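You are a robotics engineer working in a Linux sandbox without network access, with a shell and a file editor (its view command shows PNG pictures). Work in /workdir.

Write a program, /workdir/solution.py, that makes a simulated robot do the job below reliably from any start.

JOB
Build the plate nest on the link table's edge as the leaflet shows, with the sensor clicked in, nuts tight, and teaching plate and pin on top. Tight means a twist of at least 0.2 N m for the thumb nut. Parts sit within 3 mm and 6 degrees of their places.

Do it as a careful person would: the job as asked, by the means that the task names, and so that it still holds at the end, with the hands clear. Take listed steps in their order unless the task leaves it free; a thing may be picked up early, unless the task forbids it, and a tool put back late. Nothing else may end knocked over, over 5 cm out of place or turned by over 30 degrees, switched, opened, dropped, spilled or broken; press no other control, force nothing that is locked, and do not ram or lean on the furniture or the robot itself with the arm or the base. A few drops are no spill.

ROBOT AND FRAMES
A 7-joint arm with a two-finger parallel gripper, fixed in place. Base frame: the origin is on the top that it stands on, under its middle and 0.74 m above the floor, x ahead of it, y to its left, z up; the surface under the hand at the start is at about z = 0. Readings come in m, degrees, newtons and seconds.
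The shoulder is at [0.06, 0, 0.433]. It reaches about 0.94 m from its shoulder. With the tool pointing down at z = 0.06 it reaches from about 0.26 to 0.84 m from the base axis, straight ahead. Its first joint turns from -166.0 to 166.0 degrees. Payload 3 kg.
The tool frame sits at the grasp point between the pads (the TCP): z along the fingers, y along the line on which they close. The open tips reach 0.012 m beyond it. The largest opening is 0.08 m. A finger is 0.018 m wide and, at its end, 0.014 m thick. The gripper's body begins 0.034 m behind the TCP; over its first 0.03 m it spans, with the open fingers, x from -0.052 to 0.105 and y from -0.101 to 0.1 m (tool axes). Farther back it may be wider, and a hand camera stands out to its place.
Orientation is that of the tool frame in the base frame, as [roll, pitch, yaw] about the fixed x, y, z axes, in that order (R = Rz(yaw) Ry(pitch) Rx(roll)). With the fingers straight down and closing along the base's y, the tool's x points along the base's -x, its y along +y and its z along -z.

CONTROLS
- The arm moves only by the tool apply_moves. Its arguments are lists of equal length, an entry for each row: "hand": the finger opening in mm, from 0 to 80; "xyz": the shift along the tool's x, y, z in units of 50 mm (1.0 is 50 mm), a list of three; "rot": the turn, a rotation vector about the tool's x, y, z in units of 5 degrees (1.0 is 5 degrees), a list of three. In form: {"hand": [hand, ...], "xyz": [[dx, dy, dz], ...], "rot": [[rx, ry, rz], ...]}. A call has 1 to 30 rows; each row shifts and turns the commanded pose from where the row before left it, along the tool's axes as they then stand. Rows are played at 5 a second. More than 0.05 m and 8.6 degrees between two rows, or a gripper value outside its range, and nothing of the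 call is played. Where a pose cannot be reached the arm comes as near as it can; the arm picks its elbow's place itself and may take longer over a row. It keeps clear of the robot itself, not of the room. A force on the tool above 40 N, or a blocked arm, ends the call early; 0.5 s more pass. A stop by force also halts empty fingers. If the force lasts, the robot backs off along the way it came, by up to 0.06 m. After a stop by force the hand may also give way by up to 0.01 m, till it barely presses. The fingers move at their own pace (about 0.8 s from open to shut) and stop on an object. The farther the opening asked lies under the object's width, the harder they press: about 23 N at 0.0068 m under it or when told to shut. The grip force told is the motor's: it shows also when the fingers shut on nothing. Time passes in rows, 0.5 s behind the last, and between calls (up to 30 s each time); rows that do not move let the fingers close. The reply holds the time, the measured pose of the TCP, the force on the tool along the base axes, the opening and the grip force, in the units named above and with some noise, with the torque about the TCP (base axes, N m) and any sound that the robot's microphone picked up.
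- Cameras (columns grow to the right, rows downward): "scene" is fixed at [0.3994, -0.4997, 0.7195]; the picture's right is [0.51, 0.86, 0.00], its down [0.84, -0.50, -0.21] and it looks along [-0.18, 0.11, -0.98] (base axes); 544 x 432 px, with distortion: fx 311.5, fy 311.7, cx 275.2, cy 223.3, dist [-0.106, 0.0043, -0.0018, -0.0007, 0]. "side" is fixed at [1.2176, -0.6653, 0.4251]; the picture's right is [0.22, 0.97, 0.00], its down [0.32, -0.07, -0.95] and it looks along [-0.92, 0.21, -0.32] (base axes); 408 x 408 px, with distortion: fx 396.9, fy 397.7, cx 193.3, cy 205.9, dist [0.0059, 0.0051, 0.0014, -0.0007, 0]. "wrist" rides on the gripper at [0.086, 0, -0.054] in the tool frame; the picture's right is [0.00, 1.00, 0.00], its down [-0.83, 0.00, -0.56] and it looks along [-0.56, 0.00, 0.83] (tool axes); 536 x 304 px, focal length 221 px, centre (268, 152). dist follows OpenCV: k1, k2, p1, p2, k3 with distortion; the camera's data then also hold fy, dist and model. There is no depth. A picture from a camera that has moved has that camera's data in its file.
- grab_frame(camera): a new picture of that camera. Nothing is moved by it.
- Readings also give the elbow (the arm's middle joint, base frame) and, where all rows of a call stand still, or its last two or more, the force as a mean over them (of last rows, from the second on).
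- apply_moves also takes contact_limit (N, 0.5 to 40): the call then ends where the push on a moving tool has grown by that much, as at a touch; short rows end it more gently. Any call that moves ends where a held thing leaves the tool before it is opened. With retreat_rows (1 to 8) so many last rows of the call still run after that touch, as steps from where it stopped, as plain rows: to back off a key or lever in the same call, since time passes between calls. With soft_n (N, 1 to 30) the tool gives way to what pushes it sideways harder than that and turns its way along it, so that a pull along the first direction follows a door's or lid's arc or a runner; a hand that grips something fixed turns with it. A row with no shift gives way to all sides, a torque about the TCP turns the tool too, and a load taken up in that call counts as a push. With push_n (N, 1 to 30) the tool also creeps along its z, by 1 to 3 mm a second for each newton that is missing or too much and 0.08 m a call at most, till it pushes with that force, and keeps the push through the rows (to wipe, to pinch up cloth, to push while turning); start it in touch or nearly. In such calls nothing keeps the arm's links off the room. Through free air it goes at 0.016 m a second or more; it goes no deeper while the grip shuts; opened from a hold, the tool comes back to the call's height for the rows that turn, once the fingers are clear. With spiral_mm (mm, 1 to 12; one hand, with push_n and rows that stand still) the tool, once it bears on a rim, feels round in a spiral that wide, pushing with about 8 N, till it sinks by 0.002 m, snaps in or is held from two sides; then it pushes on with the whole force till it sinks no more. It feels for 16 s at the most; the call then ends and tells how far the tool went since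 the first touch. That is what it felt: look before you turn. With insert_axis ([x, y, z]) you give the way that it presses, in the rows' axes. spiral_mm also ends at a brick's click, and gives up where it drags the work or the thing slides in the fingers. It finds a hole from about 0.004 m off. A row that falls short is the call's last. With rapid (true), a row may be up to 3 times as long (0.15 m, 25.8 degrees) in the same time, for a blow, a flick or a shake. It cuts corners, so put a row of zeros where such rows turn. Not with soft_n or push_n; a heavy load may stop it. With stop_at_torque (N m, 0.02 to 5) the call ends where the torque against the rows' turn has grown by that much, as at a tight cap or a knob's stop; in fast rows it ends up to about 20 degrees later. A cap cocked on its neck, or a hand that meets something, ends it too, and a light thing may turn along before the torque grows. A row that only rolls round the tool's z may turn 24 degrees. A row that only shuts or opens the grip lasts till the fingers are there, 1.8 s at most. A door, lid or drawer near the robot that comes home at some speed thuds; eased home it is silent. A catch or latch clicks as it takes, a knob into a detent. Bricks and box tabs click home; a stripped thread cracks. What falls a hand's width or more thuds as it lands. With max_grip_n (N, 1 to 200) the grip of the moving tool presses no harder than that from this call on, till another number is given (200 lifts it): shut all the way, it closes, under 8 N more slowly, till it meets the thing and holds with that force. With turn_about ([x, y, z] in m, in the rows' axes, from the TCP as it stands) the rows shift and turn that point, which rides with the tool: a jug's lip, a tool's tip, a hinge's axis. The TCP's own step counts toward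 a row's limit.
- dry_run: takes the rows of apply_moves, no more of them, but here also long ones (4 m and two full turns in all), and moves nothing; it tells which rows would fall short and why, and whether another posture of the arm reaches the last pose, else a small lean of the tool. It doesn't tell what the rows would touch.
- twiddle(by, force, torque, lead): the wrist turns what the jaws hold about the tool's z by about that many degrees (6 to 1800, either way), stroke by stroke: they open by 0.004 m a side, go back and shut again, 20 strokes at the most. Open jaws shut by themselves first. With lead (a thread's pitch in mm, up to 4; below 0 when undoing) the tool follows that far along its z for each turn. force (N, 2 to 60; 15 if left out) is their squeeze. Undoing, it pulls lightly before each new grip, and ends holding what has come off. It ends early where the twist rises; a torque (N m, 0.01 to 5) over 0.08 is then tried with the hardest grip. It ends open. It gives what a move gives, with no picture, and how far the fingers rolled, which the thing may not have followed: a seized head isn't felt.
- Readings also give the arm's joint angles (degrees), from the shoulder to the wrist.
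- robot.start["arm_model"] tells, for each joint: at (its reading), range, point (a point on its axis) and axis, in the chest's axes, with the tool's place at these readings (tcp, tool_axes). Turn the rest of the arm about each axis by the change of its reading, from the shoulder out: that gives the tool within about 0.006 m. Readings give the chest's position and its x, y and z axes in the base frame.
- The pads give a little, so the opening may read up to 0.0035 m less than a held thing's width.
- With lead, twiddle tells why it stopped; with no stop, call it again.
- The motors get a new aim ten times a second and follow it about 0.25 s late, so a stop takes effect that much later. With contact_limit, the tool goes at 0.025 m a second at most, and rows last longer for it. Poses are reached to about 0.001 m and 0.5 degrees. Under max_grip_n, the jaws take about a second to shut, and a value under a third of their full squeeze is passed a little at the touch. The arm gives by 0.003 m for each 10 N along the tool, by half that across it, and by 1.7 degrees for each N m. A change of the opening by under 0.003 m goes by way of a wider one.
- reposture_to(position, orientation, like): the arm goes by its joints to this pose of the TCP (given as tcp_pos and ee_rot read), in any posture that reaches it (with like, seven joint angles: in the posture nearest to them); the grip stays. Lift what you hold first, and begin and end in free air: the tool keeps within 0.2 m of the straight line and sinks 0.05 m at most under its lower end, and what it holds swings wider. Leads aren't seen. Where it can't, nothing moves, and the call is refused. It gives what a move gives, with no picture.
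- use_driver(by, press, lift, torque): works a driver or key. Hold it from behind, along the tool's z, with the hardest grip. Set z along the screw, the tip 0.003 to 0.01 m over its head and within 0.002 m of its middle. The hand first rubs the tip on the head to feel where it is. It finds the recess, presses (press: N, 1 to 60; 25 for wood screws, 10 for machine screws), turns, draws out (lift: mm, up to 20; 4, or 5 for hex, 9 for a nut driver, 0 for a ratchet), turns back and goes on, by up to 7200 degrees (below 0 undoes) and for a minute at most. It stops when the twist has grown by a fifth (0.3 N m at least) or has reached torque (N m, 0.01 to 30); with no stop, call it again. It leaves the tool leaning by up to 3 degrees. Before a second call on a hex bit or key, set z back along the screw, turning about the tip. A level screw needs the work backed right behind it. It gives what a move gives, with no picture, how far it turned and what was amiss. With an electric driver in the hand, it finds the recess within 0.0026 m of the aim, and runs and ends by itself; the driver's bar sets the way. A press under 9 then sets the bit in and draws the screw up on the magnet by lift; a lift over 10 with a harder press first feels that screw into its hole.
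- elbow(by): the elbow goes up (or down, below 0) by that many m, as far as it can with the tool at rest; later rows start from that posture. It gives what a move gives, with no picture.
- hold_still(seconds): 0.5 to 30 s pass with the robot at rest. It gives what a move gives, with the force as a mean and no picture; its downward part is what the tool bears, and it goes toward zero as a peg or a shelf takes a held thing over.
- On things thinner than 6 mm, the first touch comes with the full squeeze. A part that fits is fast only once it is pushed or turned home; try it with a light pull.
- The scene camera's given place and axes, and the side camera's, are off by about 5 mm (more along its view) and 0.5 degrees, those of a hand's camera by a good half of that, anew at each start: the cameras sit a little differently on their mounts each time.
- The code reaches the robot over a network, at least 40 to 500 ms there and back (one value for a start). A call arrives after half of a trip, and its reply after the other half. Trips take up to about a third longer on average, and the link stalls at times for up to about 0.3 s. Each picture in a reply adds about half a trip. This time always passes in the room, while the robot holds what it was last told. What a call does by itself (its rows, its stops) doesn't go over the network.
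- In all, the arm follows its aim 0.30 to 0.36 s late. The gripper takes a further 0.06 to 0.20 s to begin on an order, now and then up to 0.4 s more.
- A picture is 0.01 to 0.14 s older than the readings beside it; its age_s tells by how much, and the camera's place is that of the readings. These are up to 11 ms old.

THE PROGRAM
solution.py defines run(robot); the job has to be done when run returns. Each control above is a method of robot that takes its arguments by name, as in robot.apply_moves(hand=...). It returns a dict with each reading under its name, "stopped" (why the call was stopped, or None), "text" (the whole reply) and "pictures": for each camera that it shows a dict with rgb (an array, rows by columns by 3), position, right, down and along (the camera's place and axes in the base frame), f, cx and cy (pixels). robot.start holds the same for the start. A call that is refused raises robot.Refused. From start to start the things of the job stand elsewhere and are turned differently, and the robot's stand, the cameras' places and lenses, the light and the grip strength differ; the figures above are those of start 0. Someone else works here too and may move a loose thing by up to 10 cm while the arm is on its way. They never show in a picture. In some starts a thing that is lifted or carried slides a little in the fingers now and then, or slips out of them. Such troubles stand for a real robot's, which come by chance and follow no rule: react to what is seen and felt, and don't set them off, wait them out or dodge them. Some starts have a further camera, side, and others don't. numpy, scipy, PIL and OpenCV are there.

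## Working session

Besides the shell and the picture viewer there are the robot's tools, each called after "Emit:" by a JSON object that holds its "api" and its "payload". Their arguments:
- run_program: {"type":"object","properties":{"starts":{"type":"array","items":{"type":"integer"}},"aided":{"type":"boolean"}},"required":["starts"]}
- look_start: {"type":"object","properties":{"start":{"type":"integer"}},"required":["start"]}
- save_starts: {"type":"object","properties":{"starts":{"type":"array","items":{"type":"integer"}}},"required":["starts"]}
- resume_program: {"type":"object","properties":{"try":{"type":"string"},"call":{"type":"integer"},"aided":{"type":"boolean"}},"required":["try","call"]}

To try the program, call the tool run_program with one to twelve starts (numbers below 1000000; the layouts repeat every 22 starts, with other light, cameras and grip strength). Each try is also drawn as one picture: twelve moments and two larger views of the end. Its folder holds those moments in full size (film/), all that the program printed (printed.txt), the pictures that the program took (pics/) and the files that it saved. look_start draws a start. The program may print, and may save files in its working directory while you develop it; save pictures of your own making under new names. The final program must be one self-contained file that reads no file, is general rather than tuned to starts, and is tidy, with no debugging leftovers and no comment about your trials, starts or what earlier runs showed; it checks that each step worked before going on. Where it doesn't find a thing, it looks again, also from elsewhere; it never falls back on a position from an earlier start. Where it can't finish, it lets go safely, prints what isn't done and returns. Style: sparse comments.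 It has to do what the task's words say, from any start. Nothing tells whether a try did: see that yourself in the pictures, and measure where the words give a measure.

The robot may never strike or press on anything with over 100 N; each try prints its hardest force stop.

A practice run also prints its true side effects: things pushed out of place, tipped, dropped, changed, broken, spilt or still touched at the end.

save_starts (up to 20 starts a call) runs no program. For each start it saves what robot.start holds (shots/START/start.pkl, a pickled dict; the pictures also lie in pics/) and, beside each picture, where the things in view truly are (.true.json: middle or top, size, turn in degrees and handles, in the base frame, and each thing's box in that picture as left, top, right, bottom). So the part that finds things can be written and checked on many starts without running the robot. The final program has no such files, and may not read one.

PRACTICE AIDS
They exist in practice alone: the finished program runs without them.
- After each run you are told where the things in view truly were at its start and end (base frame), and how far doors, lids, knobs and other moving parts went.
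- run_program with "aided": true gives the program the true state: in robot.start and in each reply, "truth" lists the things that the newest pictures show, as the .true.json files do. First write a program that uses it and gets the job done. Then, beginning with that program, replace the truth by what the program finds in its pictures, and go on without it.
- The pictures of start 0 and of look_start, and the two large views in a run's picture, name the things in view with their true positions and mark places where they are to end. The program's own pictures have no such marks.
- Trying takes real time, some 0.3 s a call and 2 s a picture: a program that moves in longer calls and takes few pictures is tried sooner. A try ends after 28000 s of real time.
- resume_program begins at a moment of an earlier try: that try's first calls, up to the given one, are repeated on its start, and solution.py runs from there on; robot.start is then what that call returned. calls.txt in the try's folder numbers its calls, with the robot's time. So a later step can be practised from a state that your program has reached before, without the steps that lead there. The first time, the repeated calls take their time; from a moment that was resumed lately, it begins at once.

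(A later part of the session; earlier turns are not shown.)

```bash
cd /workdir; cat src/a_geom.py src/b_parts.py src/c_arm.py
```

```text
"""Builds the hand-off plate nest: finds the parts by fitting their shapes to pictures, then fits them in order."""
import collections
import functools
import itertools

import cv2
import numpy as np
from scipy.spatial.transform import Rotation

MM = 0.001
DEG = np.pi / 180
UP = np.array([0.0, 0.0, 1.0])


# ---------------------------------------------------------------- frames

def unit(v):
    v = np.asarray(v, float)
    return v / np.maximum(np.linalg.norm(v, axis=-1, keepdims=True), 1e-12)


def frame(position=(0, 0, 0), rotation=None):
    T = np.eye(4)
    T[:3, 3] = position
    if rotation is not None:
        T[:3, :3] = rotation
    return T


def shift(x=0.0, y=0.0, z=0.0):
    return frame((x, y, z))


def turn(x=0.0, y=0.0, z=0.0):
    return frame(rotation=cv2.Rodrigues(np.array([x, y, z], float))[0])


def twist(v):
    return shift(*v[:3]) @ turn(*v[3:])


def inverse(T):
    return frame(-T[:3, :3].T @ T[:3, 3], T[:3, :3].T)


def apply(T, points):
    return np.asarray(points, float) @ T[:3, :3].T + T[:3, 3]


def rotvec(R):
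    return Rotation.from_matrix(R[:3, :3]).as_rotvec()


def angle_between(A, B):
    return float(np.arccos(np.clip((np.sum(A[:3, :3] * B[:3, :3]) - 1) / 2, -1, 1)))


def distance(A, B):
    return float(np.linalg.norm(A[:3, 3] - B[:3, 3]))


def blend(A, B, t):
    step = turn(*(t * rotvec(A[:3, :3].T @ B[:3, :3])))
    return frame((1 - t) * A[:3, 3] + t * B[:3, 3], (A @ step)[:3, :3])


def ramp(x, zero, one):
    return np.clip((x - zero) / (one - zero), 0, 1)


def thinned(items, most):
    return items[::len(items) // most + 1]


def grid(*axes):
    return np.stack(np.meshgrid(*axes, indexing='ij'), -1).reshape(-1, len(axes))


# ---------------------------------------------------------------- shapes (sizes in mm)

def loft(lower, upper):
    return np.array([lower, upper], float) * MM


def prism(outline, z0, z1):
    return loft([(x, y, z0) for x, y in outline], [(x, y, z1) for x, y in outline])


def box(x0, x1, y0, y1, z0, z1):
    return prism([(x0, y0), (x1, y0), (x1, y1), (x0, y1)], z0, z1)


def ring(radius, z, x=0.0, y=0.0, sides=24):
    a = np.arange(sides) * 2 * np.pi / sides
    return [(x + radius * np.cos(t), y + radius * np.sin(t), z) for t in a]


def square(half, z, x=0.0, y=0.0):
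    return [(x + i * half, y + j * half, z) for i, j in ((-1, -1), (1, -1), (1, 1), (-1, 1))]


def cone(r0, z0, r1, z1, x=0.0, y=0.0, sides=24):
    return loft(ring(r0, z0, x, y, sides), ring(r1, z1, x, y, sides))


def rod(radius, z0, z1, x=0.0, y=0.0, sides=24):
    return cone(radius, z0, radius, z1, x, y, sides)


def along(a, b, spacing):
    count = max(1, int(np.linalg.norm(b - a) / spacing + 0.37))
    return a + (b - a) * ((np.arange(count) + 0.5) / count)[:, None]


def face_planes(solid):
    """Outward planes of a loft: its sides, then its two ends."""
    lower, upper = solid
    normals = np.cross(np.roll(upper, -1, 0) - lower, upper - np.roll(lower, -1, 0))
    ends = [np.cross(r - r[0], np.roll(r, -1, 0) - r[0]).sum(0) for r in solid]
    normals = unit(np.vstack([normals, ends]) * 1e6)
    anchors = np.vstack([lower, lower[0], upper[0]])
    normals *= np.sign(np.sum(normals * (anchors - solid.mean((0, 1))), 1))[:, None]
    return np.c_[normals, -np.sum(normals * anchors, 1)]


class Shape:
    """A union of convex lofts, with marks (rims of holes, prints) on faces that look up."""

    def __init__(self, solids, marks=(), spacing=0.0):
        self.solids = solids
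        planes = [face_planes(s) for s in solids]
        self.planes, self.firsts = np.vstack(planes), np.cumsum([0] + [len(p) for p in planes[:-1]])
        self.corners = np.vstack([s.reshape(-1, 3) for s in solids])
        self.low, self.high = self.corners.min(0), self.corners.max(0)
        self.centre = (self.low + self.high) / 2
        self.radius = np.linalg.norm(self.corners - self.centre, axis=1).max()
        if spacing:
            self._sample_edges(marks, spacing * MM)

    def _sample_edges(self, marks, spacing):
        edges = []
        for solid, first in zip(self.solids, self.firsts):
            n, normal = len(solid[0]), self.planes[first:, :3]
            for i in range(n):
                edges.append((solid[0, i], solid[1, i], normal[i], normal[i - 1], False))
                edges += [(solid[k, i], solid[k, (i + 1) % n], normal[i], normal[n + k], False) for k in (0, 1)]
        for mark in marks:
            mark = np.array(mark) * MM
            edges += [(a, b, UP, UP, True) for a, b in zip(mark, np.roll(mark, -1, 0))]
        rows = []
        for a, b, n1, n2, mark in edges:
            points = along(a, b, spacing)
            tail = np.r_[unit(b - a), n1, n2, np.linalg.norm(b - a) / len(points), mark]
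            rows.append(np.c_[points, np.tile(tail, (len(points), 1))])
        rows = np.vstack(rows)
        point, tangent, n1, n2, mark = rows[:, :3], rows[:, 3:6], rows[:, 6:9], rows[:, 9:12], rows[:, 13] > 0
        # How much of a small circle round an edge is solid tells a true edge from a seam between lofts.
        a = (np.arange(36) + 0.5) * 10 * DEG
        circle = np.cos(a)[:, None, None] * n1 + np.sin(a)[:, None, None] * np.cross(tangent, n1)
        filled = (self.depth((point + 0.2 * MM * circle).reshape(-1, 3)) < 0).reshape(36, -1).mean(0)
        smooth = (np.sum(n1 * n2, 1) > 0.84) & ~mark
        keep = mark | (smooth & (filled < 0.51)) | (filled < 0.43) | ((filled > 0.6) & (filled < 0.9))
        self.point, self.tangent, self.n1, self.n2 = point[keep], tangent[keep], n1[keep], n2[keep]
        self.length, self.smooth = rows[keep, 12], smooth[keep]

    def _per_solid(self, reduce, rows):
        return np.array([reduce(part, axis=0) for part in np.split(rows, self.firsts[1:])])

    def depth(self, points):
        """Signed distance from the surface; outside it never reads too large."""
        return self._per_solid(np.maximum.reduce, self.planes[:, :3] @ points.T + self.planes[:, 3:]).min(0)

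    def hides(self, eye, points, slack=0.1 * MM):
        """Which points the shape hides from the eye."""
        rate = self.planes[:, :3] @ (points - eye).T + 1e-13
        t = -(self.planes[:, :3] @ eye + self.planes[:, 3] + slack)[:, None] / rate
        enter = self._per_solid(np.maximum.reduce, t * (rate < 0))
        leave = self._per_solid(np.minimum.reduce, np.where(rate > 0, t, 1))
        return (enter < leave).any(0)

    def seen_edges(self, eye, most):
        """Indices of the edge samples that show from the eye, and how many each one stands for."""
        ray = eye - self.point
        f1, f2 = np.einsum('ij,ij->i', ray, self.n1), np.einsum('ij,ij->i', ray, self.n2)
        facing = np.flatnonzero(np.where(self.smooth, f1 * f2 < 0, (f1 > 0) | (f2 > 0)))
        index = thinned(facing, most)
        return index[~self.hides(eye, self.point[index])], len(facing) / max(len(index), 1)

    def skin(self, spacing):
        """Points all over the surface."""
        points = [self.corners]
        for lower, upper in self.solids:
            for a, b, c, d in zip(lower, np.roll(lower, -1, 0), upper, np.roll(upper, -1, 0)):
                points += [along(a, b, spacing), along(c, d, spacing), along(a, c, spacing)]
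                points += [along(a + t * (c - a), b + t * (d - b), spacing)
                           for t in np.linspace(0, 1, int(np.linalg.norm(c - a) / spacing) + 2)[1:-1]]
            for end in (lower, upper):
                rim = np.vstack([along(a, b, spacing) for a, b in zip(end, np.roll(end, -1, 0))])
                points += [along(end.mean(0), p, spacing) for p in rim]
        points = np.vstack(points)
        points = points[self.depth(points) > -0.1 * MM]
        count = len(self.corners)
        first = np.unique(np.round(points[count:] / (0.7 * spacing)), axis=0, return_index=True)[1]
        return np.vstack([points[:count], points[count:][first]])


# ---------------------------------------------------------------- the kit and its surroundings

SIDES = (-1, 1)
CORNERS = ((-1, 1), (1, 1), (1, -1), (-1, -1))
STUD_X, GUIDE_X, GUIDE_Y = 30.0, 61.4, 40.25
BRACKET_Z, DECK_Z, STUD_Z = 51.8, 79.8, 92.0


def stud_holes(z):
    return [ring(8.6, z)] + [ring(3.45, z, i * STUD_X, 0, 16) for i in SIDES]


def link_shape():
    solids = [box(-123, 123, -26, 103.6, 32.5, 44.9), box(-56, 56, -30.6, 26, 44.9, BRACKET_Z),
              box(-56, 56, -30.6, -26, 24.4, 44.9)]
    for i in SIDES:
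        solids += [rod(2.9, BRACKET_Z, STUD_Z, i * STUD_X, 0, 16), box(i * 93.5, i * 116.5, -40, -16, 0, 3),
                   box(i * 93.5, i * 116.5, -16, 94, 0, 32.5)]
    marks = [ring(8.4, BRACKET_Z), ring(7, 44.9, -70, 72.1)]
    marks += [ring(4.15, 44.9, i * 105.2, y, 12) for i in SIDES for y in (0.1, 80.5)]
    return Shape(solids, marks, 3.0)


def deck_shape():
    wing = [(35.9, -24.9), (48, -53.4), (71, -53.4), (75, -49.4), (75, 49.4), (71, 53.4), (48, 53.4), (35.9, 24.9)]
    solids = [box(-35.9, 35.9, -24.9, 24.9, 0, 10)] + [prism([(i * x, y) for x, y in wing], 0, 10) for i in SIDES]
    return Shape(solids, stud_holes(10) + [square(6.3, 10, i * GUIDE_X, j * GUIDE_Y) for i, j in CORNERS], 3.0)


def guide_shape():
    wall = [(10.9, 32.4), (10.9, 42.6), (6.8, 42.6), (3.1, 38.1), (3.1, 32.4)]
    mitre = [(u, u, z) for u, z in wall]
    return Shape([box(-5.9, 5.9, -5.9, 5.9, 0, 12), box(-10.9, 10.9, -10.9, 10.9, 12, 32.4),
                  loft([(u, -10.9, z) for u, z in wall], mitre), loft([(-10.9, u, z) for u, z in wall], mitre)],
                 spacing=2.0)


def leaflet_shape():
    side = [(-96, 0), (57, 265), (60, 263), (-92, 0)]
    return Shape([loft([(-210, y, z) for y, z in side], [(210, y, z) for y, z in side])], spacing=12.0)


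LINK = link_shape()
LEAFLET = leaflet_shape()
HOLDER = Shape([box(-100, 100, -50, 50, 0, 18.6)], [square(6.6, 18.6, x, -27.5) for x in (-75, -25, 25, 75)], 4.0)
LEAFLET_BULK = Shape([loft(*[[(x, -98, 0), (x, 56, 267), (x, 62, 264), (x, 98, 0)] for x in (-212, 212)])])
STAND = Shape([box(-202, 152, -128, 218, 72, 101), rod(110, 0, 72), rod(40, 101, 900, -150, 170, 12),
               box(-95, 132, -95, 95, 101, 118), box(-90, 60, -68, 68, 118, 200), rod(70, 118, 330, 60, 0, 12)])
SHAPES = {
    'sensor': Shape([rod(7.9, 0, 33.6), cone(7.9, 33.6, 7.0, 36)], [ring(5.9, 36)], 2.0),
    'spacer': Shape([box(-43, 43, -21.8, 21.8, 0, 18)], stud_holes(18), 2.5),
    'deck': deck_shape(),
    'nut': Shape([rod(12.9, 3.5, 16.6), rod(9, 0, 3.5)], [ring(3.1, 16.6, sides=16)], 2.0),
    'guide': guide_shape(),
    'plate': Shape([box(-63.9, 63.9, -42.6, 42.6, 0, 7.2), rod(14, 7.2, 29.7)], [ring(5.1, 29.7)], 3.0),
    'pin': Shape([rod(4.85, 0, 18), rod(8, 18, 37), cone(8, 37, 0.8, 50)], spacing=2.0),
}


def finger_solids(side, gap):
    def section(y0, y1, x, z):
        return [(-x, side * (gap / 2 + y0), z), (x, side * (gap / 2 + y0), z),
                (x, side * (gap / 2 + y1), z), (-x, side * (gap / 2 + y1), z)]
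    return [loft(section(0, 14, 9, 11.7), section(0, 14, 9, -6)),
            loft(section(7, 14.5, 9, -6), section(15, 26, 10.5, -23)),
            loft(section(9, 26, 10.5, -23), section(9, 26, 10.5, -36))]


@functools.cache
def finger_shape(gap):
    return Shape(finger_solids(-1, gap) + finger_solids(1, gap))


def hand_shape():
    def section(x, y, z):
        return [(-x, -y, z), (x, -y, z), (x, y, z), (-x, y, z)]
    camera = [(71, -66), (93, -51), (108, -72), (86, -87)]
    return Shape([loft(section(18, 98, -34), section(23, 103, -46)), loft(section(23, 103, -46), section(32, 104, -120)),
                  box(-53, -20, -18, 18, -80, -43), loft(*[[(x, y, z) for x, z in camera] for y in (-14, 14)]),
                  box(28, 80, -6, 6, -100, -70), box(-45, 45, -94, 94, -152, -112), rod(48, -300, -112, sides=12)])


HAND = hand_shape()


def rests(shape, *turns):
    """Poses in which a shape lies on z = 0 with its middle over the origin."""
    poses = [turn(*np.radians(t)) @ shift(*-shape.centre) for t in turns]
    return [shift(z=-apply(T, shape.corners)[:, 2].min()) @ T for T in poses]


class Thing:
    """Something in the scene. Its fold is the number of alike turns about its z; 0 if it is round."""

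    def __init__(self, name, shape, colour, fold=1, tumbles=(), bulk=None, berth=0.0):
        self.name, self.shape, self.colour, self.fold = name, shape, colour, fold
        self.kind = name.split()[-1]
        self.rests = [np.eye(4)] + rests(shape, *tumbles)
        self.bulk, self.berth = bulk or shape, berth
        self.skin = self.bulk.skin(np.clip(shape.radius / 22, 4 * MM, 15 * MM))
        self.spots = thinned(shape.centre + 0.9 * (shape.skin(shape.radius / 6)[len(shape.corners):] - shape.centre), 60)
        self.pose = self.grip = None
        self.seated = False

    def __repr__(self):
        return self.name

    @property
    def centre(self):
        return apply(self.pose, self.shape.centre)


def kit():
    side, over = (0, 90, 0), (180, 0, 0)
    sides = (side, (0, -90, 0), (90, 0, 0), (-90, 0, 0))
    table = [('sensor', 'orange', 0, (side, over)), ('spacer', 'blue', 2, ()), ('deck', 'white', 2, ()),
             ('first nut', 'yellow', 0, (side, over)), ('second nut', 'yellow', 0, (side, over)),
             ('red guide', 'red', 1, sides), ('first black guide', 'black', 1, sides),
             ('second black guide', 'black', 1, sides), ('third black guide', 'black', 1, sides),
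             ('plate', 'yellow', 2, ()), ('pin', 'steel', 0, (side,))]
    return [Thing(name, SHAPES[name.split()[-1]], *rest) for name, *rest in table]


# ---------------------------------------------------------------- the arm

CAMERA = shift(0.086, 0, -0.0535) @ turn(y=-34.18 * DEG) @ turn(z=90 * DEG)


def tool_pose(position, yaw, pitch=0.0):
    """Fingers down, the camera towards yaw; a positive pitch lifts the camera."""
    return shift(*position) @ turn(z=yaw) @ turn(x=np.pi) @ turn(y=pitch)


def reading_pose(reading):
    return frame(reading['tcp_pos'], Rotation.from_euler('xyz', reading['ee_rot'], degrees=True).as_matrix())


class Kinematics:
    def __init__(self, start):
        model = start['arm_model']
        chest = frame(start['chest position'], np.array(start['chest axes']).T)
        self.rest = np.radians(model['at'])
        self.low = np.radians(np.maximum(np.array(model['range'])[:, 0] + 4, [-360, -360, -360, 33, -360, -360, -360]))
        self.high = np.radians(np.array(model['range'])[:, 1] - [4, 4, 4, 1.5, 4, 4, 4])
        self.points, self.axes = apply(chest, model['point']), unit(np.array(model['axis']) @ chest[:3, :3].T)
        self.tool = chest @ frame(model['tcp'], np.array(model['tool_axes']).T)
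        self.shoulder = self.points[0]

    def forward(self, q):
        """The tool's pose, and a point on each joint's axis with that axis."""
        R, t, points, axes = np.eye(3), np.zeros(3), np.zeros((7, 3)), np.zeros((7, 3))
        for i in range(7):
            points[i], axes[i] = R @ self.points[i] + t, R @ self.axes[i]
            R = R @ cv2.Rodrigues(self.axes[i] * (q[i] - self.rest[i]))[0]
            t = points[i] - R @ self.points[i]
        return frame(t, R) @ self.tool, points, axes

    def solve(self, pose, seed):
        """Joint angles near the seed that reach the pose with the elbow up, or None."""
        q, weight, last = np.clip(seed, self.low, self.high), np.array([1, 1, 0.15, 1, 1, 1, 1]), np.inf
        for step in range(40):
            tool, points, axes = self.forward(q)
            error = np.r_[pose[:3, 3] - tool[:3, 3], 0.3 * cv2.Rodrigues(pose[:3, :3] @ tool[:3, :3].T)[0][:, 0]]
            size = np.linalg.norm(error)
            if size < 0.4 * MM:
                return q
            if step > 5 and size > 0.97 * last:
                return None
            last = size
            arms = tool[:3, 3] - points
            linear = axes[:, [1, 2, 0]] * arms[:, [2, 0, 1]] - axes[:, [2, 0, 1]] * arms[:, [1, 2, 0]]
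            J = np.r_[linear.T, 0.3 * axes.T] * weight
            change = weight * (J.T @ np.linalg.solve(J @ J.T + 1e-4 * np.eye(6), error))
            q = np.clip(q + change * min(1, 0.5 / np.abs(change).max()), self.low, self.high)
        return None

    def reach(self, pose):
        wrist = pose[:3, 3] - 0.207 * pose[:3, 2] - self.shoulder
        if np.linalg.norm(wrist) > 0.81:
            return None
        azimuth = np.arctan2(wrist[1], wrist[0])
        roll = azimuth - np.arctan2(-pose[0, 1], pose[1, 1])
        roll = (roll + 225 * DEG) % (2 * np.pi) - 225 * DEG
        far = np.clip((np.hypot(wrist[0], wrist[1]) - 0.2) / 0.55, 0, 1)
        return self.solve(pose, np.array([azimuth, 1.1 * far, 0, 2.8 - 1.7 * far, 0, 0.2 + 0.7 * far, roll]))

    def links(self, q):
        """Spheres round the wrist and the forearm."""
        _, points, axes = self.forward(q)
        wrist, elbow = points[5], points[3]
        centres = [wrist + 0.06 * axes[5], wrist - 0.06 * axes[5], (wrist + points[6]) / 2,
                   0.75 * wrist + 0.25 * elbow, 0.5 * wrist + 0.5 * elbow, 0.25 * wrist + 0.75 * elbow, elbow]
        return np.array(centres), np.array([0.068, 0.068, 0.065, 0.095, 0.085, 0.08, 0.09])


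class Arm:
    """Plays poses as rows and keeps track of the pose that is commanded."""

    def __init__(self, robot):
        self.robot = robot
        self.model = Kinematics(robot.start)
        self.opening = 80.0
        self.take(robot.start, rebase=True)

    def take(self, reading, rebase=False):
        self.reading = reading
        self.pose = reading_pose(reading)
        self.joints = np.radians(reading['joint angles'])
        self.gap = reading['finger_gap'] / MM
        if rebase or reading['stopped']:
            self.aim = self.pose
        return reading

    def play(self, poses, opening=None, step=45 * MM, **options):
        """Moves through the poses; False if the arm was stopped on the way."""
        self.opening = self.opening if opening is None else float(np.clip(opening, 0, 80))
        path = [self.aim]
        for pose in poses:
            start = path[-1]
            count = int(np.ceil(max(distance(start, pose) / step, angle_between(start, pose) / (8.3 * DEG), 0.5) - 1e-6))
            path += [blend(start, pose, (i + 1) / count) for i in range(count)]
        for first in range(0, len(path) - 1, 30):
            part = path[first:first + 31]
            rows = [inverse(a) @ b for a, b in zip(part, part[1:])]
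            reading = self.robot.apply_moves(
                hand=[self.opening] * len(rows), xyz=[np.round(r[:3, 3] / (50 * MM), 7).tolist() for r in rows],
                rot=[np.round(rotvec(r) / (5 * DEG), 7).tolist() for r in rows], **options)
            self.aim = part[-1]
            if self.take(reading)['stopped']:
                return False
        return True

    def grip(self, opening, **options):
        return self.play([self.aim], opening, **options)

    def reposture(self, pose, joints):
        angles = Rotation.from_matrix(pose[:3, :3]).as_euler('xyz', degrees=True)
        self.take(self.robot.reposture_to(position=pose[:3, 3].tolist(), orientation=angles.tolist(),
                                          like=np.degrees(joints).tolist()))
        if not self.reading['stopped']:
            self.aim = pose
```

```bash
cd /workdir; cat src/d_view.py src/e_find.py
```

```text
# ---------------------------------------------------------------- pictures

def greenish(logs):
    green = logs[..., 1] - (logs[..., 0] + logs[..., 2]) / 2
    return (green > 0.08) & (green < 0.33) & (np.abs(logs[..., 0] - logs[..., 2]) < 0.6) & (logs[..., 1] > 4.1)


def sample(image, pixels, method=cv2.INTER_LINEAR):
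    pixels = pixels.astype(np.float32)
    return cv2.remap(image, pixels.reshape(-1, pixels.shape[-2], 2), None, method, borderMode=cv2.BORDER_REPLICATE)


class Lens:
    """What the wrist pictures share: how the camera truly sits, and the colour of the table in them."""

    def __init__(self):
        self.mount = np.zeros(6)
        self.table, self.share = np.log([120.0, 132.0, 114.0]), 0.02

    def camera(self, tool):
        return tool @ CAMERA @ twist(self.mount)

    def balanced(self, logs):
        table = greenish(logs)
        if table.mean() > self.share:
            self.table, self.share = np.median(logs[table], 0), table.mean()
        logs = logs - self.table.astype(np.float32)
        table &= np.ptp(logs, axis=2) < 0.05
        return logs - (np.float32(np.median(logs[table])) if table.mean() > 0.03 else 0)


class Sight:
    """What a camera sees from one place, with the fingers in the way."""

    def __init__(self, picture, pose, tool, gap):
        self.focal, self.centre = picture['f'], np.array([picture['cx'], picture['cy']]) - 0.5
        self.matrix = np.array([[self.focal, 0, self.centre[0]], [0, self.focal, self.centre[1]], [0, 0, 1]])
        self.size = np.array(picture['rgb'].shape[1::-1])
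        self.tool, self.fingers = tool, finger_shape(round(gap))
        self.place(pose)

    def place(self, pose):
        self.pose, self.eye, self.inverse = pose, pose[:3, 3], inverse(pose)
        self.finger_row = self.project(apply(self.tool, self.fingers.corners))[:, 1].min() - 4

    def project(self, points):
        x, y, z = self.inverse[:3, :3] @ np.reshape(points, (-1, 3)).T + self.inverse[:3, 3:]
        pixels = np.stack([x, y], 1) * (self.focal / np.maximum(z, 1e-3))[:, None] + self.centre
        return pixels.reshape(np.shape(points)[:-1] + (2,))

    def frames(self, pixels, margin=3):
        x, y = (self.size - 1) / 2
        return (np.abs(pixels[..., 0] - x) < x - margin) & (np.abs(pixels[..., 1] - y) < y - margin)

    def covers(self, centre, radius):
        local, slope = apply(self.inverse, centre), self.size / 2 / self.focal
        return np.all((np.abs(local[:2]) - slope * local[2]) / np.hypot(1, slope) < radius)

    def on_plane(self, pixels, height):
        rays = (np.reshape(pixels, (-1, 2)) - self.centre) / self.focal @ self.pose[:3, :2].T + self.pose[:3, 2]
        return self.eye + rays * (height - self.eye[2]) / np.minimum(rays[:, 2:], -1e-3)

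    def shows(self, points, others):
        """Which points lie in the picture with neither a finger nor another thing before them."""
        pixels = self.project(points)
        shown = self.frames(pixels)
        blockers = [(t.bulk, t.pose, 0.3 * MM) for t in others]
        if (pixels[shown, 1] > self.finger_row).any():
            blockers.append((self.fingers, self.tool, -0.7 * MM))
        for shape, pose, slack in blockers:
            if shown.any():
                to_local = inverse(pose)
                shown[shown] = ~shape.hides(apply(to_local, self.eye), apply(to_local, points[shown]), slack)
        return shown

    def blockers(self, centre, radius, things):
        """The things that come near the line of sight to a ball."""
        ray = centre - self.eye
        centres = np.reshape([t.centre for t in things], (-1, 3)) - self.eye
        gaps = np.linalg.norm(np.clip(centres @ ray / (ray @ ray), 0, 1)[:, None] * ray - centres, axis=1)
        line = self.eye + np.linspace(0, 1, 30)[:, None] * ray
        return [t for t, gap in zip(things, gaps) if gap < radius + t.shape.radius
                and t.bulk.depth(apply(inverse(t.pose), line)).min() < radius + 8 * MM]

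    def outline(self, shape, pose, others, most=600):
        """The shape's edge samples that show: points, their normals in the picture and their lengths in pixels."""
        index, stride = shape.seen_edges(apply(inverse(pose), self.eye), most)
        index = index[self.shows(apply(pose, shape.point[index]), others)]
        points = apply(pose, shape.point[index])
        step = 1e4 * (self.project(points + 1e-4 * shape.tangent[index] @ pose[:3, :3].T) - self.project(points))
        return points, unit(step)[:, ::-1] * (1, -1), np.linalg.norm(step, axis=1) * shape.length[index] * stride

    def mask(self, things, grow=2):
        """The pixels that the fingers and these things cover."""
        mask = np.zeros(self.size[::-1], np.uint8)
        t = np.linspace(0, 1, 9)[:, None, None, None]
        for shape, pose in [(self.fingers, self.tool)] + [(thing.bulk, thing.pose) for thing in things]:
            for solid in shape.solids:
                corners = apply(pose, solid.reshape(-1, 3))
                if len(corners) <= 8:
                    corners = (t * corners[:, None] + (1 - t) * corners).reshape(-1, 3)
                corners = corners[apply(self.inverse, corners)[:, 2] > 0.02]
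                if len(corners) > 2:
                    cv2.fillConvexPoly(mask, cv2.convexHull(np.round(self.project(corners)).astype(np.int32)), 1)
        return cv2.dilate(mask, cv2.getStructuringElement(cv2.MORPH_ELLIPSE, (2 * grow + 1,) * 2)) > 0


class View(Sight):
    """A picture with its colours sorted and its edges marked."""

    def __init__(self, picture, lens, tool, gap, fixed=False):
        super().__init__(picture, lens.camera(tool), tool, gap)
        rgb = picture['rgb'].astype(np.float32)
        if fixed:
            self.place(frame(picture['position'], np.c_[picture['right'], picture['down'], picture['along']]))
        if 'dist' in picture:
            rgb = cv2.undistort(rgb, self.matrix, np.array(picture['dist']))
        self.image = cv2.GaussianBlur(rgb, (0, 0), 0.6)
        self.colours = self._classify(lens.balanced(np.log(self.image + 6)))
        self.edges = {0: self._thin_edges()}

    @staticmethod
    def _classify(logs):
        red, blue, bright = logs[..., 0] - logs[..., 1], logs[..., 2] - logs[..., 1], logs.max(2)
        strength, hue = np.hypot(red - 0.13, blue - 0.1), np.degrees(np.arctan2(blue - 0.1, red - 0.13))
        table = ramp(np.hypot(red, blue), 0.11, 0.06)
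        grey = ramp(strength, 0.22, 0.14) * (1 - table)
        colours = {name: ramp(strength, 0.2, 0.3) * ramp(np.abs(hue - middle), width + 3, width - 3)
                   for name, middle, width in (('red', 0, 17), ('orange', -41, 23), ('yellow', -84, 20), ('blue', 125, 35))}
        dull = ramp(strength, 0.3, 0.22)
        colours.update(table=table, white=grey * ramp(bright, 0.0, 0.2),
                       black=np.maximum(grey * ramp(bright, 0.1, -0.15), dull * ramp(bright, -0.55, -0.85)))
        ground = cv2.medianBlur(np.clip(128 + 60 * logs, 0, 255).astype(np.uint8), 31)
        odd = np.abs(logs - (ground - np.float32(128)) / 60).max(2)
        colours['steel'] = ramp(odd, 0.06, 0.16) * dull
        glint = cv2.morphologyEx(logs.mean(2), cv2.MORPH_TOPHAT, np.ones((5, 5), np.uint8))
        colours['glint'] = cv2.dilate(ramp(glint, 0.06, 0.2) * dull, np.ones((5, 5), np.uint8))
        return colours

    def _thin_edges(self):
        gx, gy = (cv2.Sobel(self.image, cv2.CV_32F, *order, scale=0.125) for order in ((1, 0), (0, 1)))
        xx, yy, xy = (gx * gx).sum(2), (gy * gy).sum(2), (gx * gy).sum(2)
        power = xx + yy + 1e-3
        self.faint = 2 * np.sqrt(np.percentile(power, 30)) + 0.012 * (self.image.mean(2) + 30)
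        across = np.arctan2(2 * xy, xx - yy) / 2
        step = 1.6 * np.dstack([np.cos(across), np.sin(across)])
        pixels = np.dstack(np.meshgrid(*map(np.arange, self.size)))
        beside = np.maximum(sample(power, pixels + step), sample(power, pixels - step))
        weight = ramp(power / beside, 0.7, 1.3) / (power + 2 * self.faint ** 2)
        return np.dstack([(xx - yy) * weight, 2 * xy * weight]).astype(np.float32)

    def edge_map(self, blur):
        """Strength and doubled angle of the picture's edges."""
        if blur not in self.edges:
            self.edges[blur] = cv2.GaussianBlur(self.edges[0], (0, 0), blur) * np.float32(np.hypot(1, blur))
        return self.edges[blur]

    def offsets(self, pixels, normals, spread):
        """How far along each normal the likeliest edge lies, and how much it counts."""
        steps = np.arange(-int(10 * spread) - 4, int(10 * spread) + 5) * 0.25
        line = pixels[:, None] + steps[:, None] * normals[:, None]
        sideways = normals[:, None, ::-1] * (1, -1)
        profile = sum(sample(self.image, line + k * sideways, cv2.INTER_CUBIC) for k in (-1, 0, 1)) / 3
        slope = np.linalg.norm(profile[:, 4:] - profile[:, :-4], axis=2)
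        before, slope, after, steps = slope[:, :-2], slope[:, 1:-1], slope[:, 2:], steps[3:-3]
        faint = sample(self.faint, pixels[None])[0][:, None]
        worth = (slope >= before) * (slope > after) * (slope > faint) * slope / (slope + 3 * faint)
        best = np.arange(len(pixels)), np.argmax(worth * np.exp(-0.5 * (steps / (1.5 * spread)) ** 2), axis=1)
        bend = np.minimum(before[best] - 2 * slope[best] + after[best], -1e-6)
        offsets = steps[best[1]] + 0.25 * np.clip(0.5 * (before[best] - after[best]) / bend, -1, 1)
        return offsets, worth[best] / (1 + (offsets / (0.8 * spread)) ** 2) ** 2


# ---------------------------------------------------------------- fitting shapes to pictures

LYING = np.array([20 * MM, 20 * MM, 0.01 * MM, 0.01 * DEG, 0.01 * DEG, 30 * DEG])
MOUNT = np.array([3 * MM] * 3 + [0.3 * DEG] * 3)


def sweep(thing, poses, moves, views, others, blur=0, most=90):
    """Edge and colour agreement, and the pixels of edge behind it, for each pose shifted by each move."""
    edge, length, colour, area = np.zeros((4, len(poses), len(moves)))
    centres = np.array([apply(pose, thing.shape.centre) for pose in poses])
    radius = thing.shape.radius + np.linalg.norm(centres - centres.mean(0), axis=1).max()
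    for view in views:
        if not view.covers(centres.mean(0), radius):
            continue
        depth = max(apply(view.inverse, centres.mean(0))[2], 0.05)
        near = view.blockers(centres.mean(0), radius, others)
        edges = view.edge_map(round(2 * blur * view.focal / depth) / 2)
        for i, pose in enumerate(poses):
            points, normals, lengths = view.outline(thing.shape, pose, near, most)
            if len(points):
                pixels = view.project(points + moves[:, None])
                doubled = np.c_[normals[:, 0] ** 2 - normals[:, 1] ** 2, 2 * normals[:, 0] * normals[:, 1]]
                weights = view.frames(pixels) * lengths
                edge[i] += np.sum(np.sum(sample(edges, pixels) * doubled, 2) * weights, 1)
                length[i] += weights.sum(1)
                spots = apply(pose, thing.spots)
                spots = spots[view.shows(spots, near)]
                if len(spots):
                    pixels = view.project(spots + moves[:, None])
                    weights = view.frames(pixels) / depth
                    colour[i] += np.sum(sample(view.colours[thing.colour], pixels) * weights, 1)
                    area[i] += weights.sum(1)
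    return edge / (length + 25), colour / (area + 10), length


def judge(thing, pose, views, others):
    return [float(x[0, 0]) for x in sweep(thing, [pose], np.zeros((1, 3)), views, others, most=600)]


def equations(view, shape, pose, pivot, others, spread):
    """Normal equations for a twist of the shape in the pivot's frame, followed by a twist of the camera."""
    points, normals, lengths = view.outline(shape, pose, others)
    if len(points) < 4:
        return np.zeros((12, 12)), np.zeros(12)
    offsets, weights = view.offsets(view.project(points), normals, spread)
    local = apply(view.inverse, points)
    slope = np.c_[normals, -np.sum(normals * local[:, :2], 1) / local[:, 2]] * view.focal / local[:, 2:]
    turned = slope @ (inverse(pivot) @ view.pose)[:3, :3].T
    J = np.c_[turned, np.cross(apply(inverse(pivot), points), turned), -slope, -np.cross(local, slope)]
    weights = weights * np.minimum(lengths, 5) / 3
    return J.T @ (J * weights[:, None]), J.T @ (weights * offsets)


def refine(shape, pose, views, others, leeway=LYING, pivot=None, spread=2.0):
    """Pulls a pose onto the edges in the pictures; leeway is how far it may shift and turn in the pivot's frame."""
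    pivot = shift(*apply(pose, shape.centre)) if pivot is None else pivot
    change, start, centre = np.zeros(6), inverse(pivot) @ pose, apply(pose, shape.centre)
    views = [(view, view.blockers(centre, shape.radius, others)) for view in views if view.covers(centre, shape.radius)]
    for spread in np.geomspace(spread, 0.7, 5).tolist() + [0.7]:
        H, g = np.diag(leeway ** -2.0), -change / leeway ** 2
        for view, near in views:
            matrix, vector = equations(view, shape, pose, pivot @ shift(*change[:3]), near, spread)
            H, g = H + matrix[:6, :6], g + vector[:6]
        change = change + np.linalg.solve(H, g)
        pose = pivot @ twist(change) @ start
    return pose


def calibrate(lens, things, views, scene, spreads):
    """Fits the camera's seat together with the places of things that were seen from several sides."""
    for spread in spreads:
        weights = np.r_[np.tile(LYING, len(things)), MOUNT] ** -2.0
        H, g = np.diag(weights), -weights * np.r_[np.zeros(6 * len(things)), lens.mount]
        for i, thing in enumerate(things):
            index = np.r_[6 * i:6 * i + 6, -6:0]
            for view in views:
                matrix, vector = equations(view, thing.shape, thing.pose, shift(*thing.centre),
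                                           [t for t in scene if t is not thing], spread)
                H[np.ix_(index, index)] += matrix
                g[index] += vector
        change = np.linalg.solve(H, g).reshape(-1, 6)
        for thing, step in zip(things, change):
            thing.pose = shift(*thing.centre) @ twist(step) @ shift(*-thing.centre) @ thing.pose
        lens.mount = lens.mount + change[-1]
        for view in views:
            view.place(lens.camera(view.tool))


# ---------------------------------------------------------------- finding things

def disc(radius, step):
    count = int(radius / step)
    moves = grid(*[np.arange(-count, count + 1) * step] * 2, [0.0])
    return moves[np.linalg.norm(moves, axis=1) <= radius + 1e-9]


def headings(thing, rest, step):
    """The ways a thing can be turned while it lies in one of its rests."""
    upright = abs(rest[2, 2]) > 0.9
    span = 2 * np.pi / max(thing.fold, 1)
    count = 1 if upright and not thing.fold else int(np.ceil(span * thing.shape.radius / step))
    return [turn(z=span * i / count) @ rest for i in range(count)]


def search(thing, poses, reach, step, views, others, tries=2):
    """The best fit within reach of the poses, with its edge and colour agreement."""
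    moves = disc(reach, step)
    edge, colour, _ = sweep(thing, poses, moves, views, others, 0.6 * step, 50)
    scores = edge + 0.6 * colour
    depth = min(np.linalg.norm(view.eye - poses[0][:3, 3]) for view in views)
    fits = []
    for i in np.argsort(-scores.max(1))[:tries]:
        pose = shift(*moves[scores[i].argmax()]) @ poses[i]
        pose = refine(thing.shape, pose, views, others, spread=np.clip(0.7 * step * views[0].focal / depth, 1.2, 6))
        fits.append(Fit(thing, pose, views, others))
    return max(fits, key=lambda fit: fit.score)


class Fit:
    def __init__(self, thing, pose, views, others):
        self.pose = pose
        self.edge, self.colour, self.pixels = judge(thing, pose, views, others)
        self.score = self.edge + 0.3 * self.colour
        self.likely = self.edge > 0.14 and self.colour > 0.3
        self.sure = self.edge > 0.27 and self.pixels > 9000 * thing.shape.radius

    def __repr__(self):
        return f'e{self.edge:.2f} c{self.colour:.2f} px{self.pixels:.0f} at {self.pose[:3, 3].round(4)}'


def distinct(points, apart):
    kept = []
    for point in points:
        if all(np.linalg.norm(point - other) > apart for other in kept):
            kept.append(point)
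    return kept


class Scene:
    """Where everything is believed to be."""

    def __init__(self):
        self.link = Thing('link table', LINK, 'black')
        self.leaflet = Thing('leaflet', LEAFLET, 'white', bulk=LEAFLET_BULK, berth=12 * MM)
        self.holder = Thing('parts holder', HOLDER, 'white')
        self.stand = Thing('stand', STAND, 'black', berth=8 * MM)
        self.stand.pose = np.eye(4)
        self.parts = kit()
        self.table = np.zeros((0, 2), np.float32)

    def known(self, *but):
        things = [self.stand, self.leaflet, self.link, self.holder] + self.parts
        return [t for t in things if t.pose is not None and t not in but]

    def missing(self):
        parts = sorted(self.parts, key=lambda t: (t.colour == 'steel', t.colour == 'black', -t.shape.radius))
        return [t for t in [self.leaflet, self.link, self.holder] + parts if t.pose is None]

    def add_table(self, view):
        green = cv2.erode(((view.colours['table'] > 0.9) & ~view.mask([], 6)).astype(np.uint8), np.ones((5, 5), np.uint8))
        _, labels, stats, _ = cv2.connectedComponentsWithStats(green)
        points = view.on_plane(np.argwhere((labels > 0) & (stats[labels, 4] > 2000))[:, ::-1], 0)[:, :2]
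        points = np.vstack([self.table, points[np.linalg.norm(points, axis=1) < 1.3]])
        if len(points):
            self.table = cv2.convexHull(points.astype(np.float32))[:, 0]

    def inland(self, points):
        """Distance from the table's edge, below 0 beyond it."""
        inward = unit(np.roll(self.table, -1, 0) - self.table)[:, ::-1] * (-1, 1)
        return (np.atleast_2d(points)[:, :2] @ inward.T - np.sum(self.table * inward, 1)).min(1)

    def room_for(self, thing, pose):
        centre = apply(pose, thing.shape.centre)
        points = np.vstack([apply(pose, thinned(thing.skin, 300)), centre])
        return self.inland(centre)[0] > -0.01 and all(
            t.bulk.depth(apply(inverse(t.pose), points)).min() > -3.5 * MM - t.berth for t in self.known(thing))

    def link_fits(self, views):
        """The link table shows by its red dot on black."""
        dot, seeds = np.array([-70, 72.1, 44.9]) * MM, []
        for view in views:
            dark = cv2.blur(view.colours['black'], (25, 25))
            red = (view.colours['red'] > 0.5) & ~view.mask(self.known())
            _, _, stats, middles = cv2.connectedComponentsWithStats(red.astype(np.uint8))
            for middle, area in zip(middles[1:], stats[1:, 4]):
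                seed = view.on_plane(middle, dot[2])[0]
                size = area * (apply(view.inverse, seed)[2] / view.focal) ** 2 / (np.pi * (7 * MM) ** 2)
                if 0.3 < size < 2.5 and area > 3 and self.inland(seed)[0] > 0:
                    seeds.append((-sample(dark, middle[None, None])[0, 0], tuple(seed)))
        for seed in distinct([np.array(seed) for _, seed in sorted(seeds)], 8 * MM)[:4]:
            poses = [shift(*seed) @ turn(z=a) @ shift(*-dot) for a in np.arange(0, 360, 4) * DEG]
            yield search(self.link, poses, 5 * MM, 5 * MM, views, self.known())

    def leaflet_fits(self, views):
        """The leaflet is the one big white sheet, with table round it."""
        def sheet(places):
            return np.c_[0.21 * places[:, 0], -0.096 + 0.153 * places[:, 1], 0.265 * np.maximum(places[:, 1], 0)]

        face = sheet(grid(np.linspace(-0.93, 0.93, 6), [0.04, 0.3, 0.6, 0.95]))
        round_it = sheet(np.vstack([grid(np.linspace(-0.93, 0.93, 8), [-0.12]), grid([-1.08, 1.08], [0.05, 0.25, 0.5])]))
        maps = []
        for view in views:
            free, white, table = ~view.mask(self.known()), view.colours['white'], view.colours['table']
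            maps.append([cv2.blur((m * free).astype(np.float32), (9, 9)) for m in (white - 3 * table, table - white)])

        def ranked(places, yaws):
            votes = np.zeros((len(yaws), len(places)))
            for (view, pair), (i, yaw) in itertools.product(zip(views, maps), enumerate(yaws)):
                for vote, points in zip(pair, (face, round_it)):
                    pixels = view.project(apply(turn(z=yaw), points) + places[:, None])
                    votes[i] += np.sum(sample(vote, pixels) * view.frames(pixels), 1)
            return [(places[votes[i].argmax()], yaws[i]) for i in np.argsort(-votes.max(1))]

        places = disc(1.1, 0.03)
        for place, yaw in ranked(places[self.inland(places) > -0.05], np.arange(0, 360, 10) * DEG)[:3]:
            place, yaw = ranked(place + disc(0.05, 0.007), yaw + np.arange(-8, 9, 2) * DEG)[0]
            poses = [shift(*place) @ turn(z=yaw + a * DEG) for a in range(-4, 5)]
            yield search(self.leaflet, poses, 0.025, 4 * MM, views, self.known())

    def patches(self, views, colour, heights, width, others):
        """Places where the pictures agree on a patch of colour that nothing known accounts for, the best first."""
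        cell, low = 3 * MM, self.table.min(0)
        size = np.ceil((self.table.max(0) - low) / cell).astype(int)
        columns, rows = np.arange(size[0], dtype=np.float32), np.arange(size[1], dtype=np.float32)[:, None]
        votes = np.zeros((size[1], size[0], 2), np.float32)
        for view in views:
            free = (~view.mask(others)).astype(np.float32)
            layers = np.dstack([view.colours[colour] * free, free])
            for height in heights:
                to_view = view.matrix @ view.inverse[:3] @ [[cell, 0, low[0]], [0, cell, low[1]], [0, 0, height], [0, 0, 1]]
                depth = float(to_view[2, 0]) * columns + float(to_view[2, 1]) * rows + float(to_view[2, 2])
                weight = (depth > 0.03) * (0.8 / len(heights) / np.maximum(depth, 0.15))
                votes += weight[..., None] * cv2.warpPerspective(layers, to_view, size, flags=cv2.WARP_INVERSE_MAP | 1)
        votes = cv2.GaussianBlur(votes, (0, 0), 0.25 * width / cell)
        share = votes[..., 0] / (votes[..., 1] + 1)
        share -= 0.95 * cv2.GaussianBlur(share, (0, 0), 1.4 * width / cell)
        peaks = np.argwhere((share > 0.1) & (share >= cv2.dilate(share, np.ones((5, 5), np.uint8))))
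        peaks = peaks[np.argsort(-share[tuple(peaks.T)])]
        places = np.c_[low + cell * peaks[:, ::-1], np.zeros(len(peaks))]
        return distinct(places[self.inland(places) > 0][:60], 0.5 * width)

    def seeds(self, thing, views):
        size, others = thing.shape.high - thing.shape.low, self.known(thing)
        seeds = self.patches(views, thing.colour, np.array([0.3, 0.65]) * size[2], size[:2].mean(), others)
        if thing.colour == 'steel':
            return distinct(self.patches(views, 'glint', size[2:], 8 * MM, others)[:8] + seeds[:10], 5 * MM)
        return seeds[:12 if thing.colour == 'black' else 4]

    def fits(self, thing, views):
        if thing is self.link or thing is self.leaflet:
            yield from self.link_fits(views) if thing is self.link else self.leaflet_fits(views)
            return
        step = max(2.5 * MM, thing.shape.radius / 16)
        for seed in self.seeds(thing, views):
            near = sorted([v for v in views if v.shows(seed[None] + 0.02 * UP, [self.leaflet]).all()],
                          key=lambda view: np.linalg.norm(view.eye - seed))[:5]
            for rest in thing.rests[:1] if near else ():
                poses = [shift(*seed) @ pose for pose in headings(thing, rest, 2.5 * step)]
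                reach, others = 0.5 * thing.shape.radius + 3 * MM, self.known(thing)
                if thing.colour not in ('black', 'steel') or sweep(
                        thing, poses[::5], disc(reach, step), near, others, step / 2)[0].max() > 0.1:
                    yield search(thing, poses, reach, step, near, others)
```

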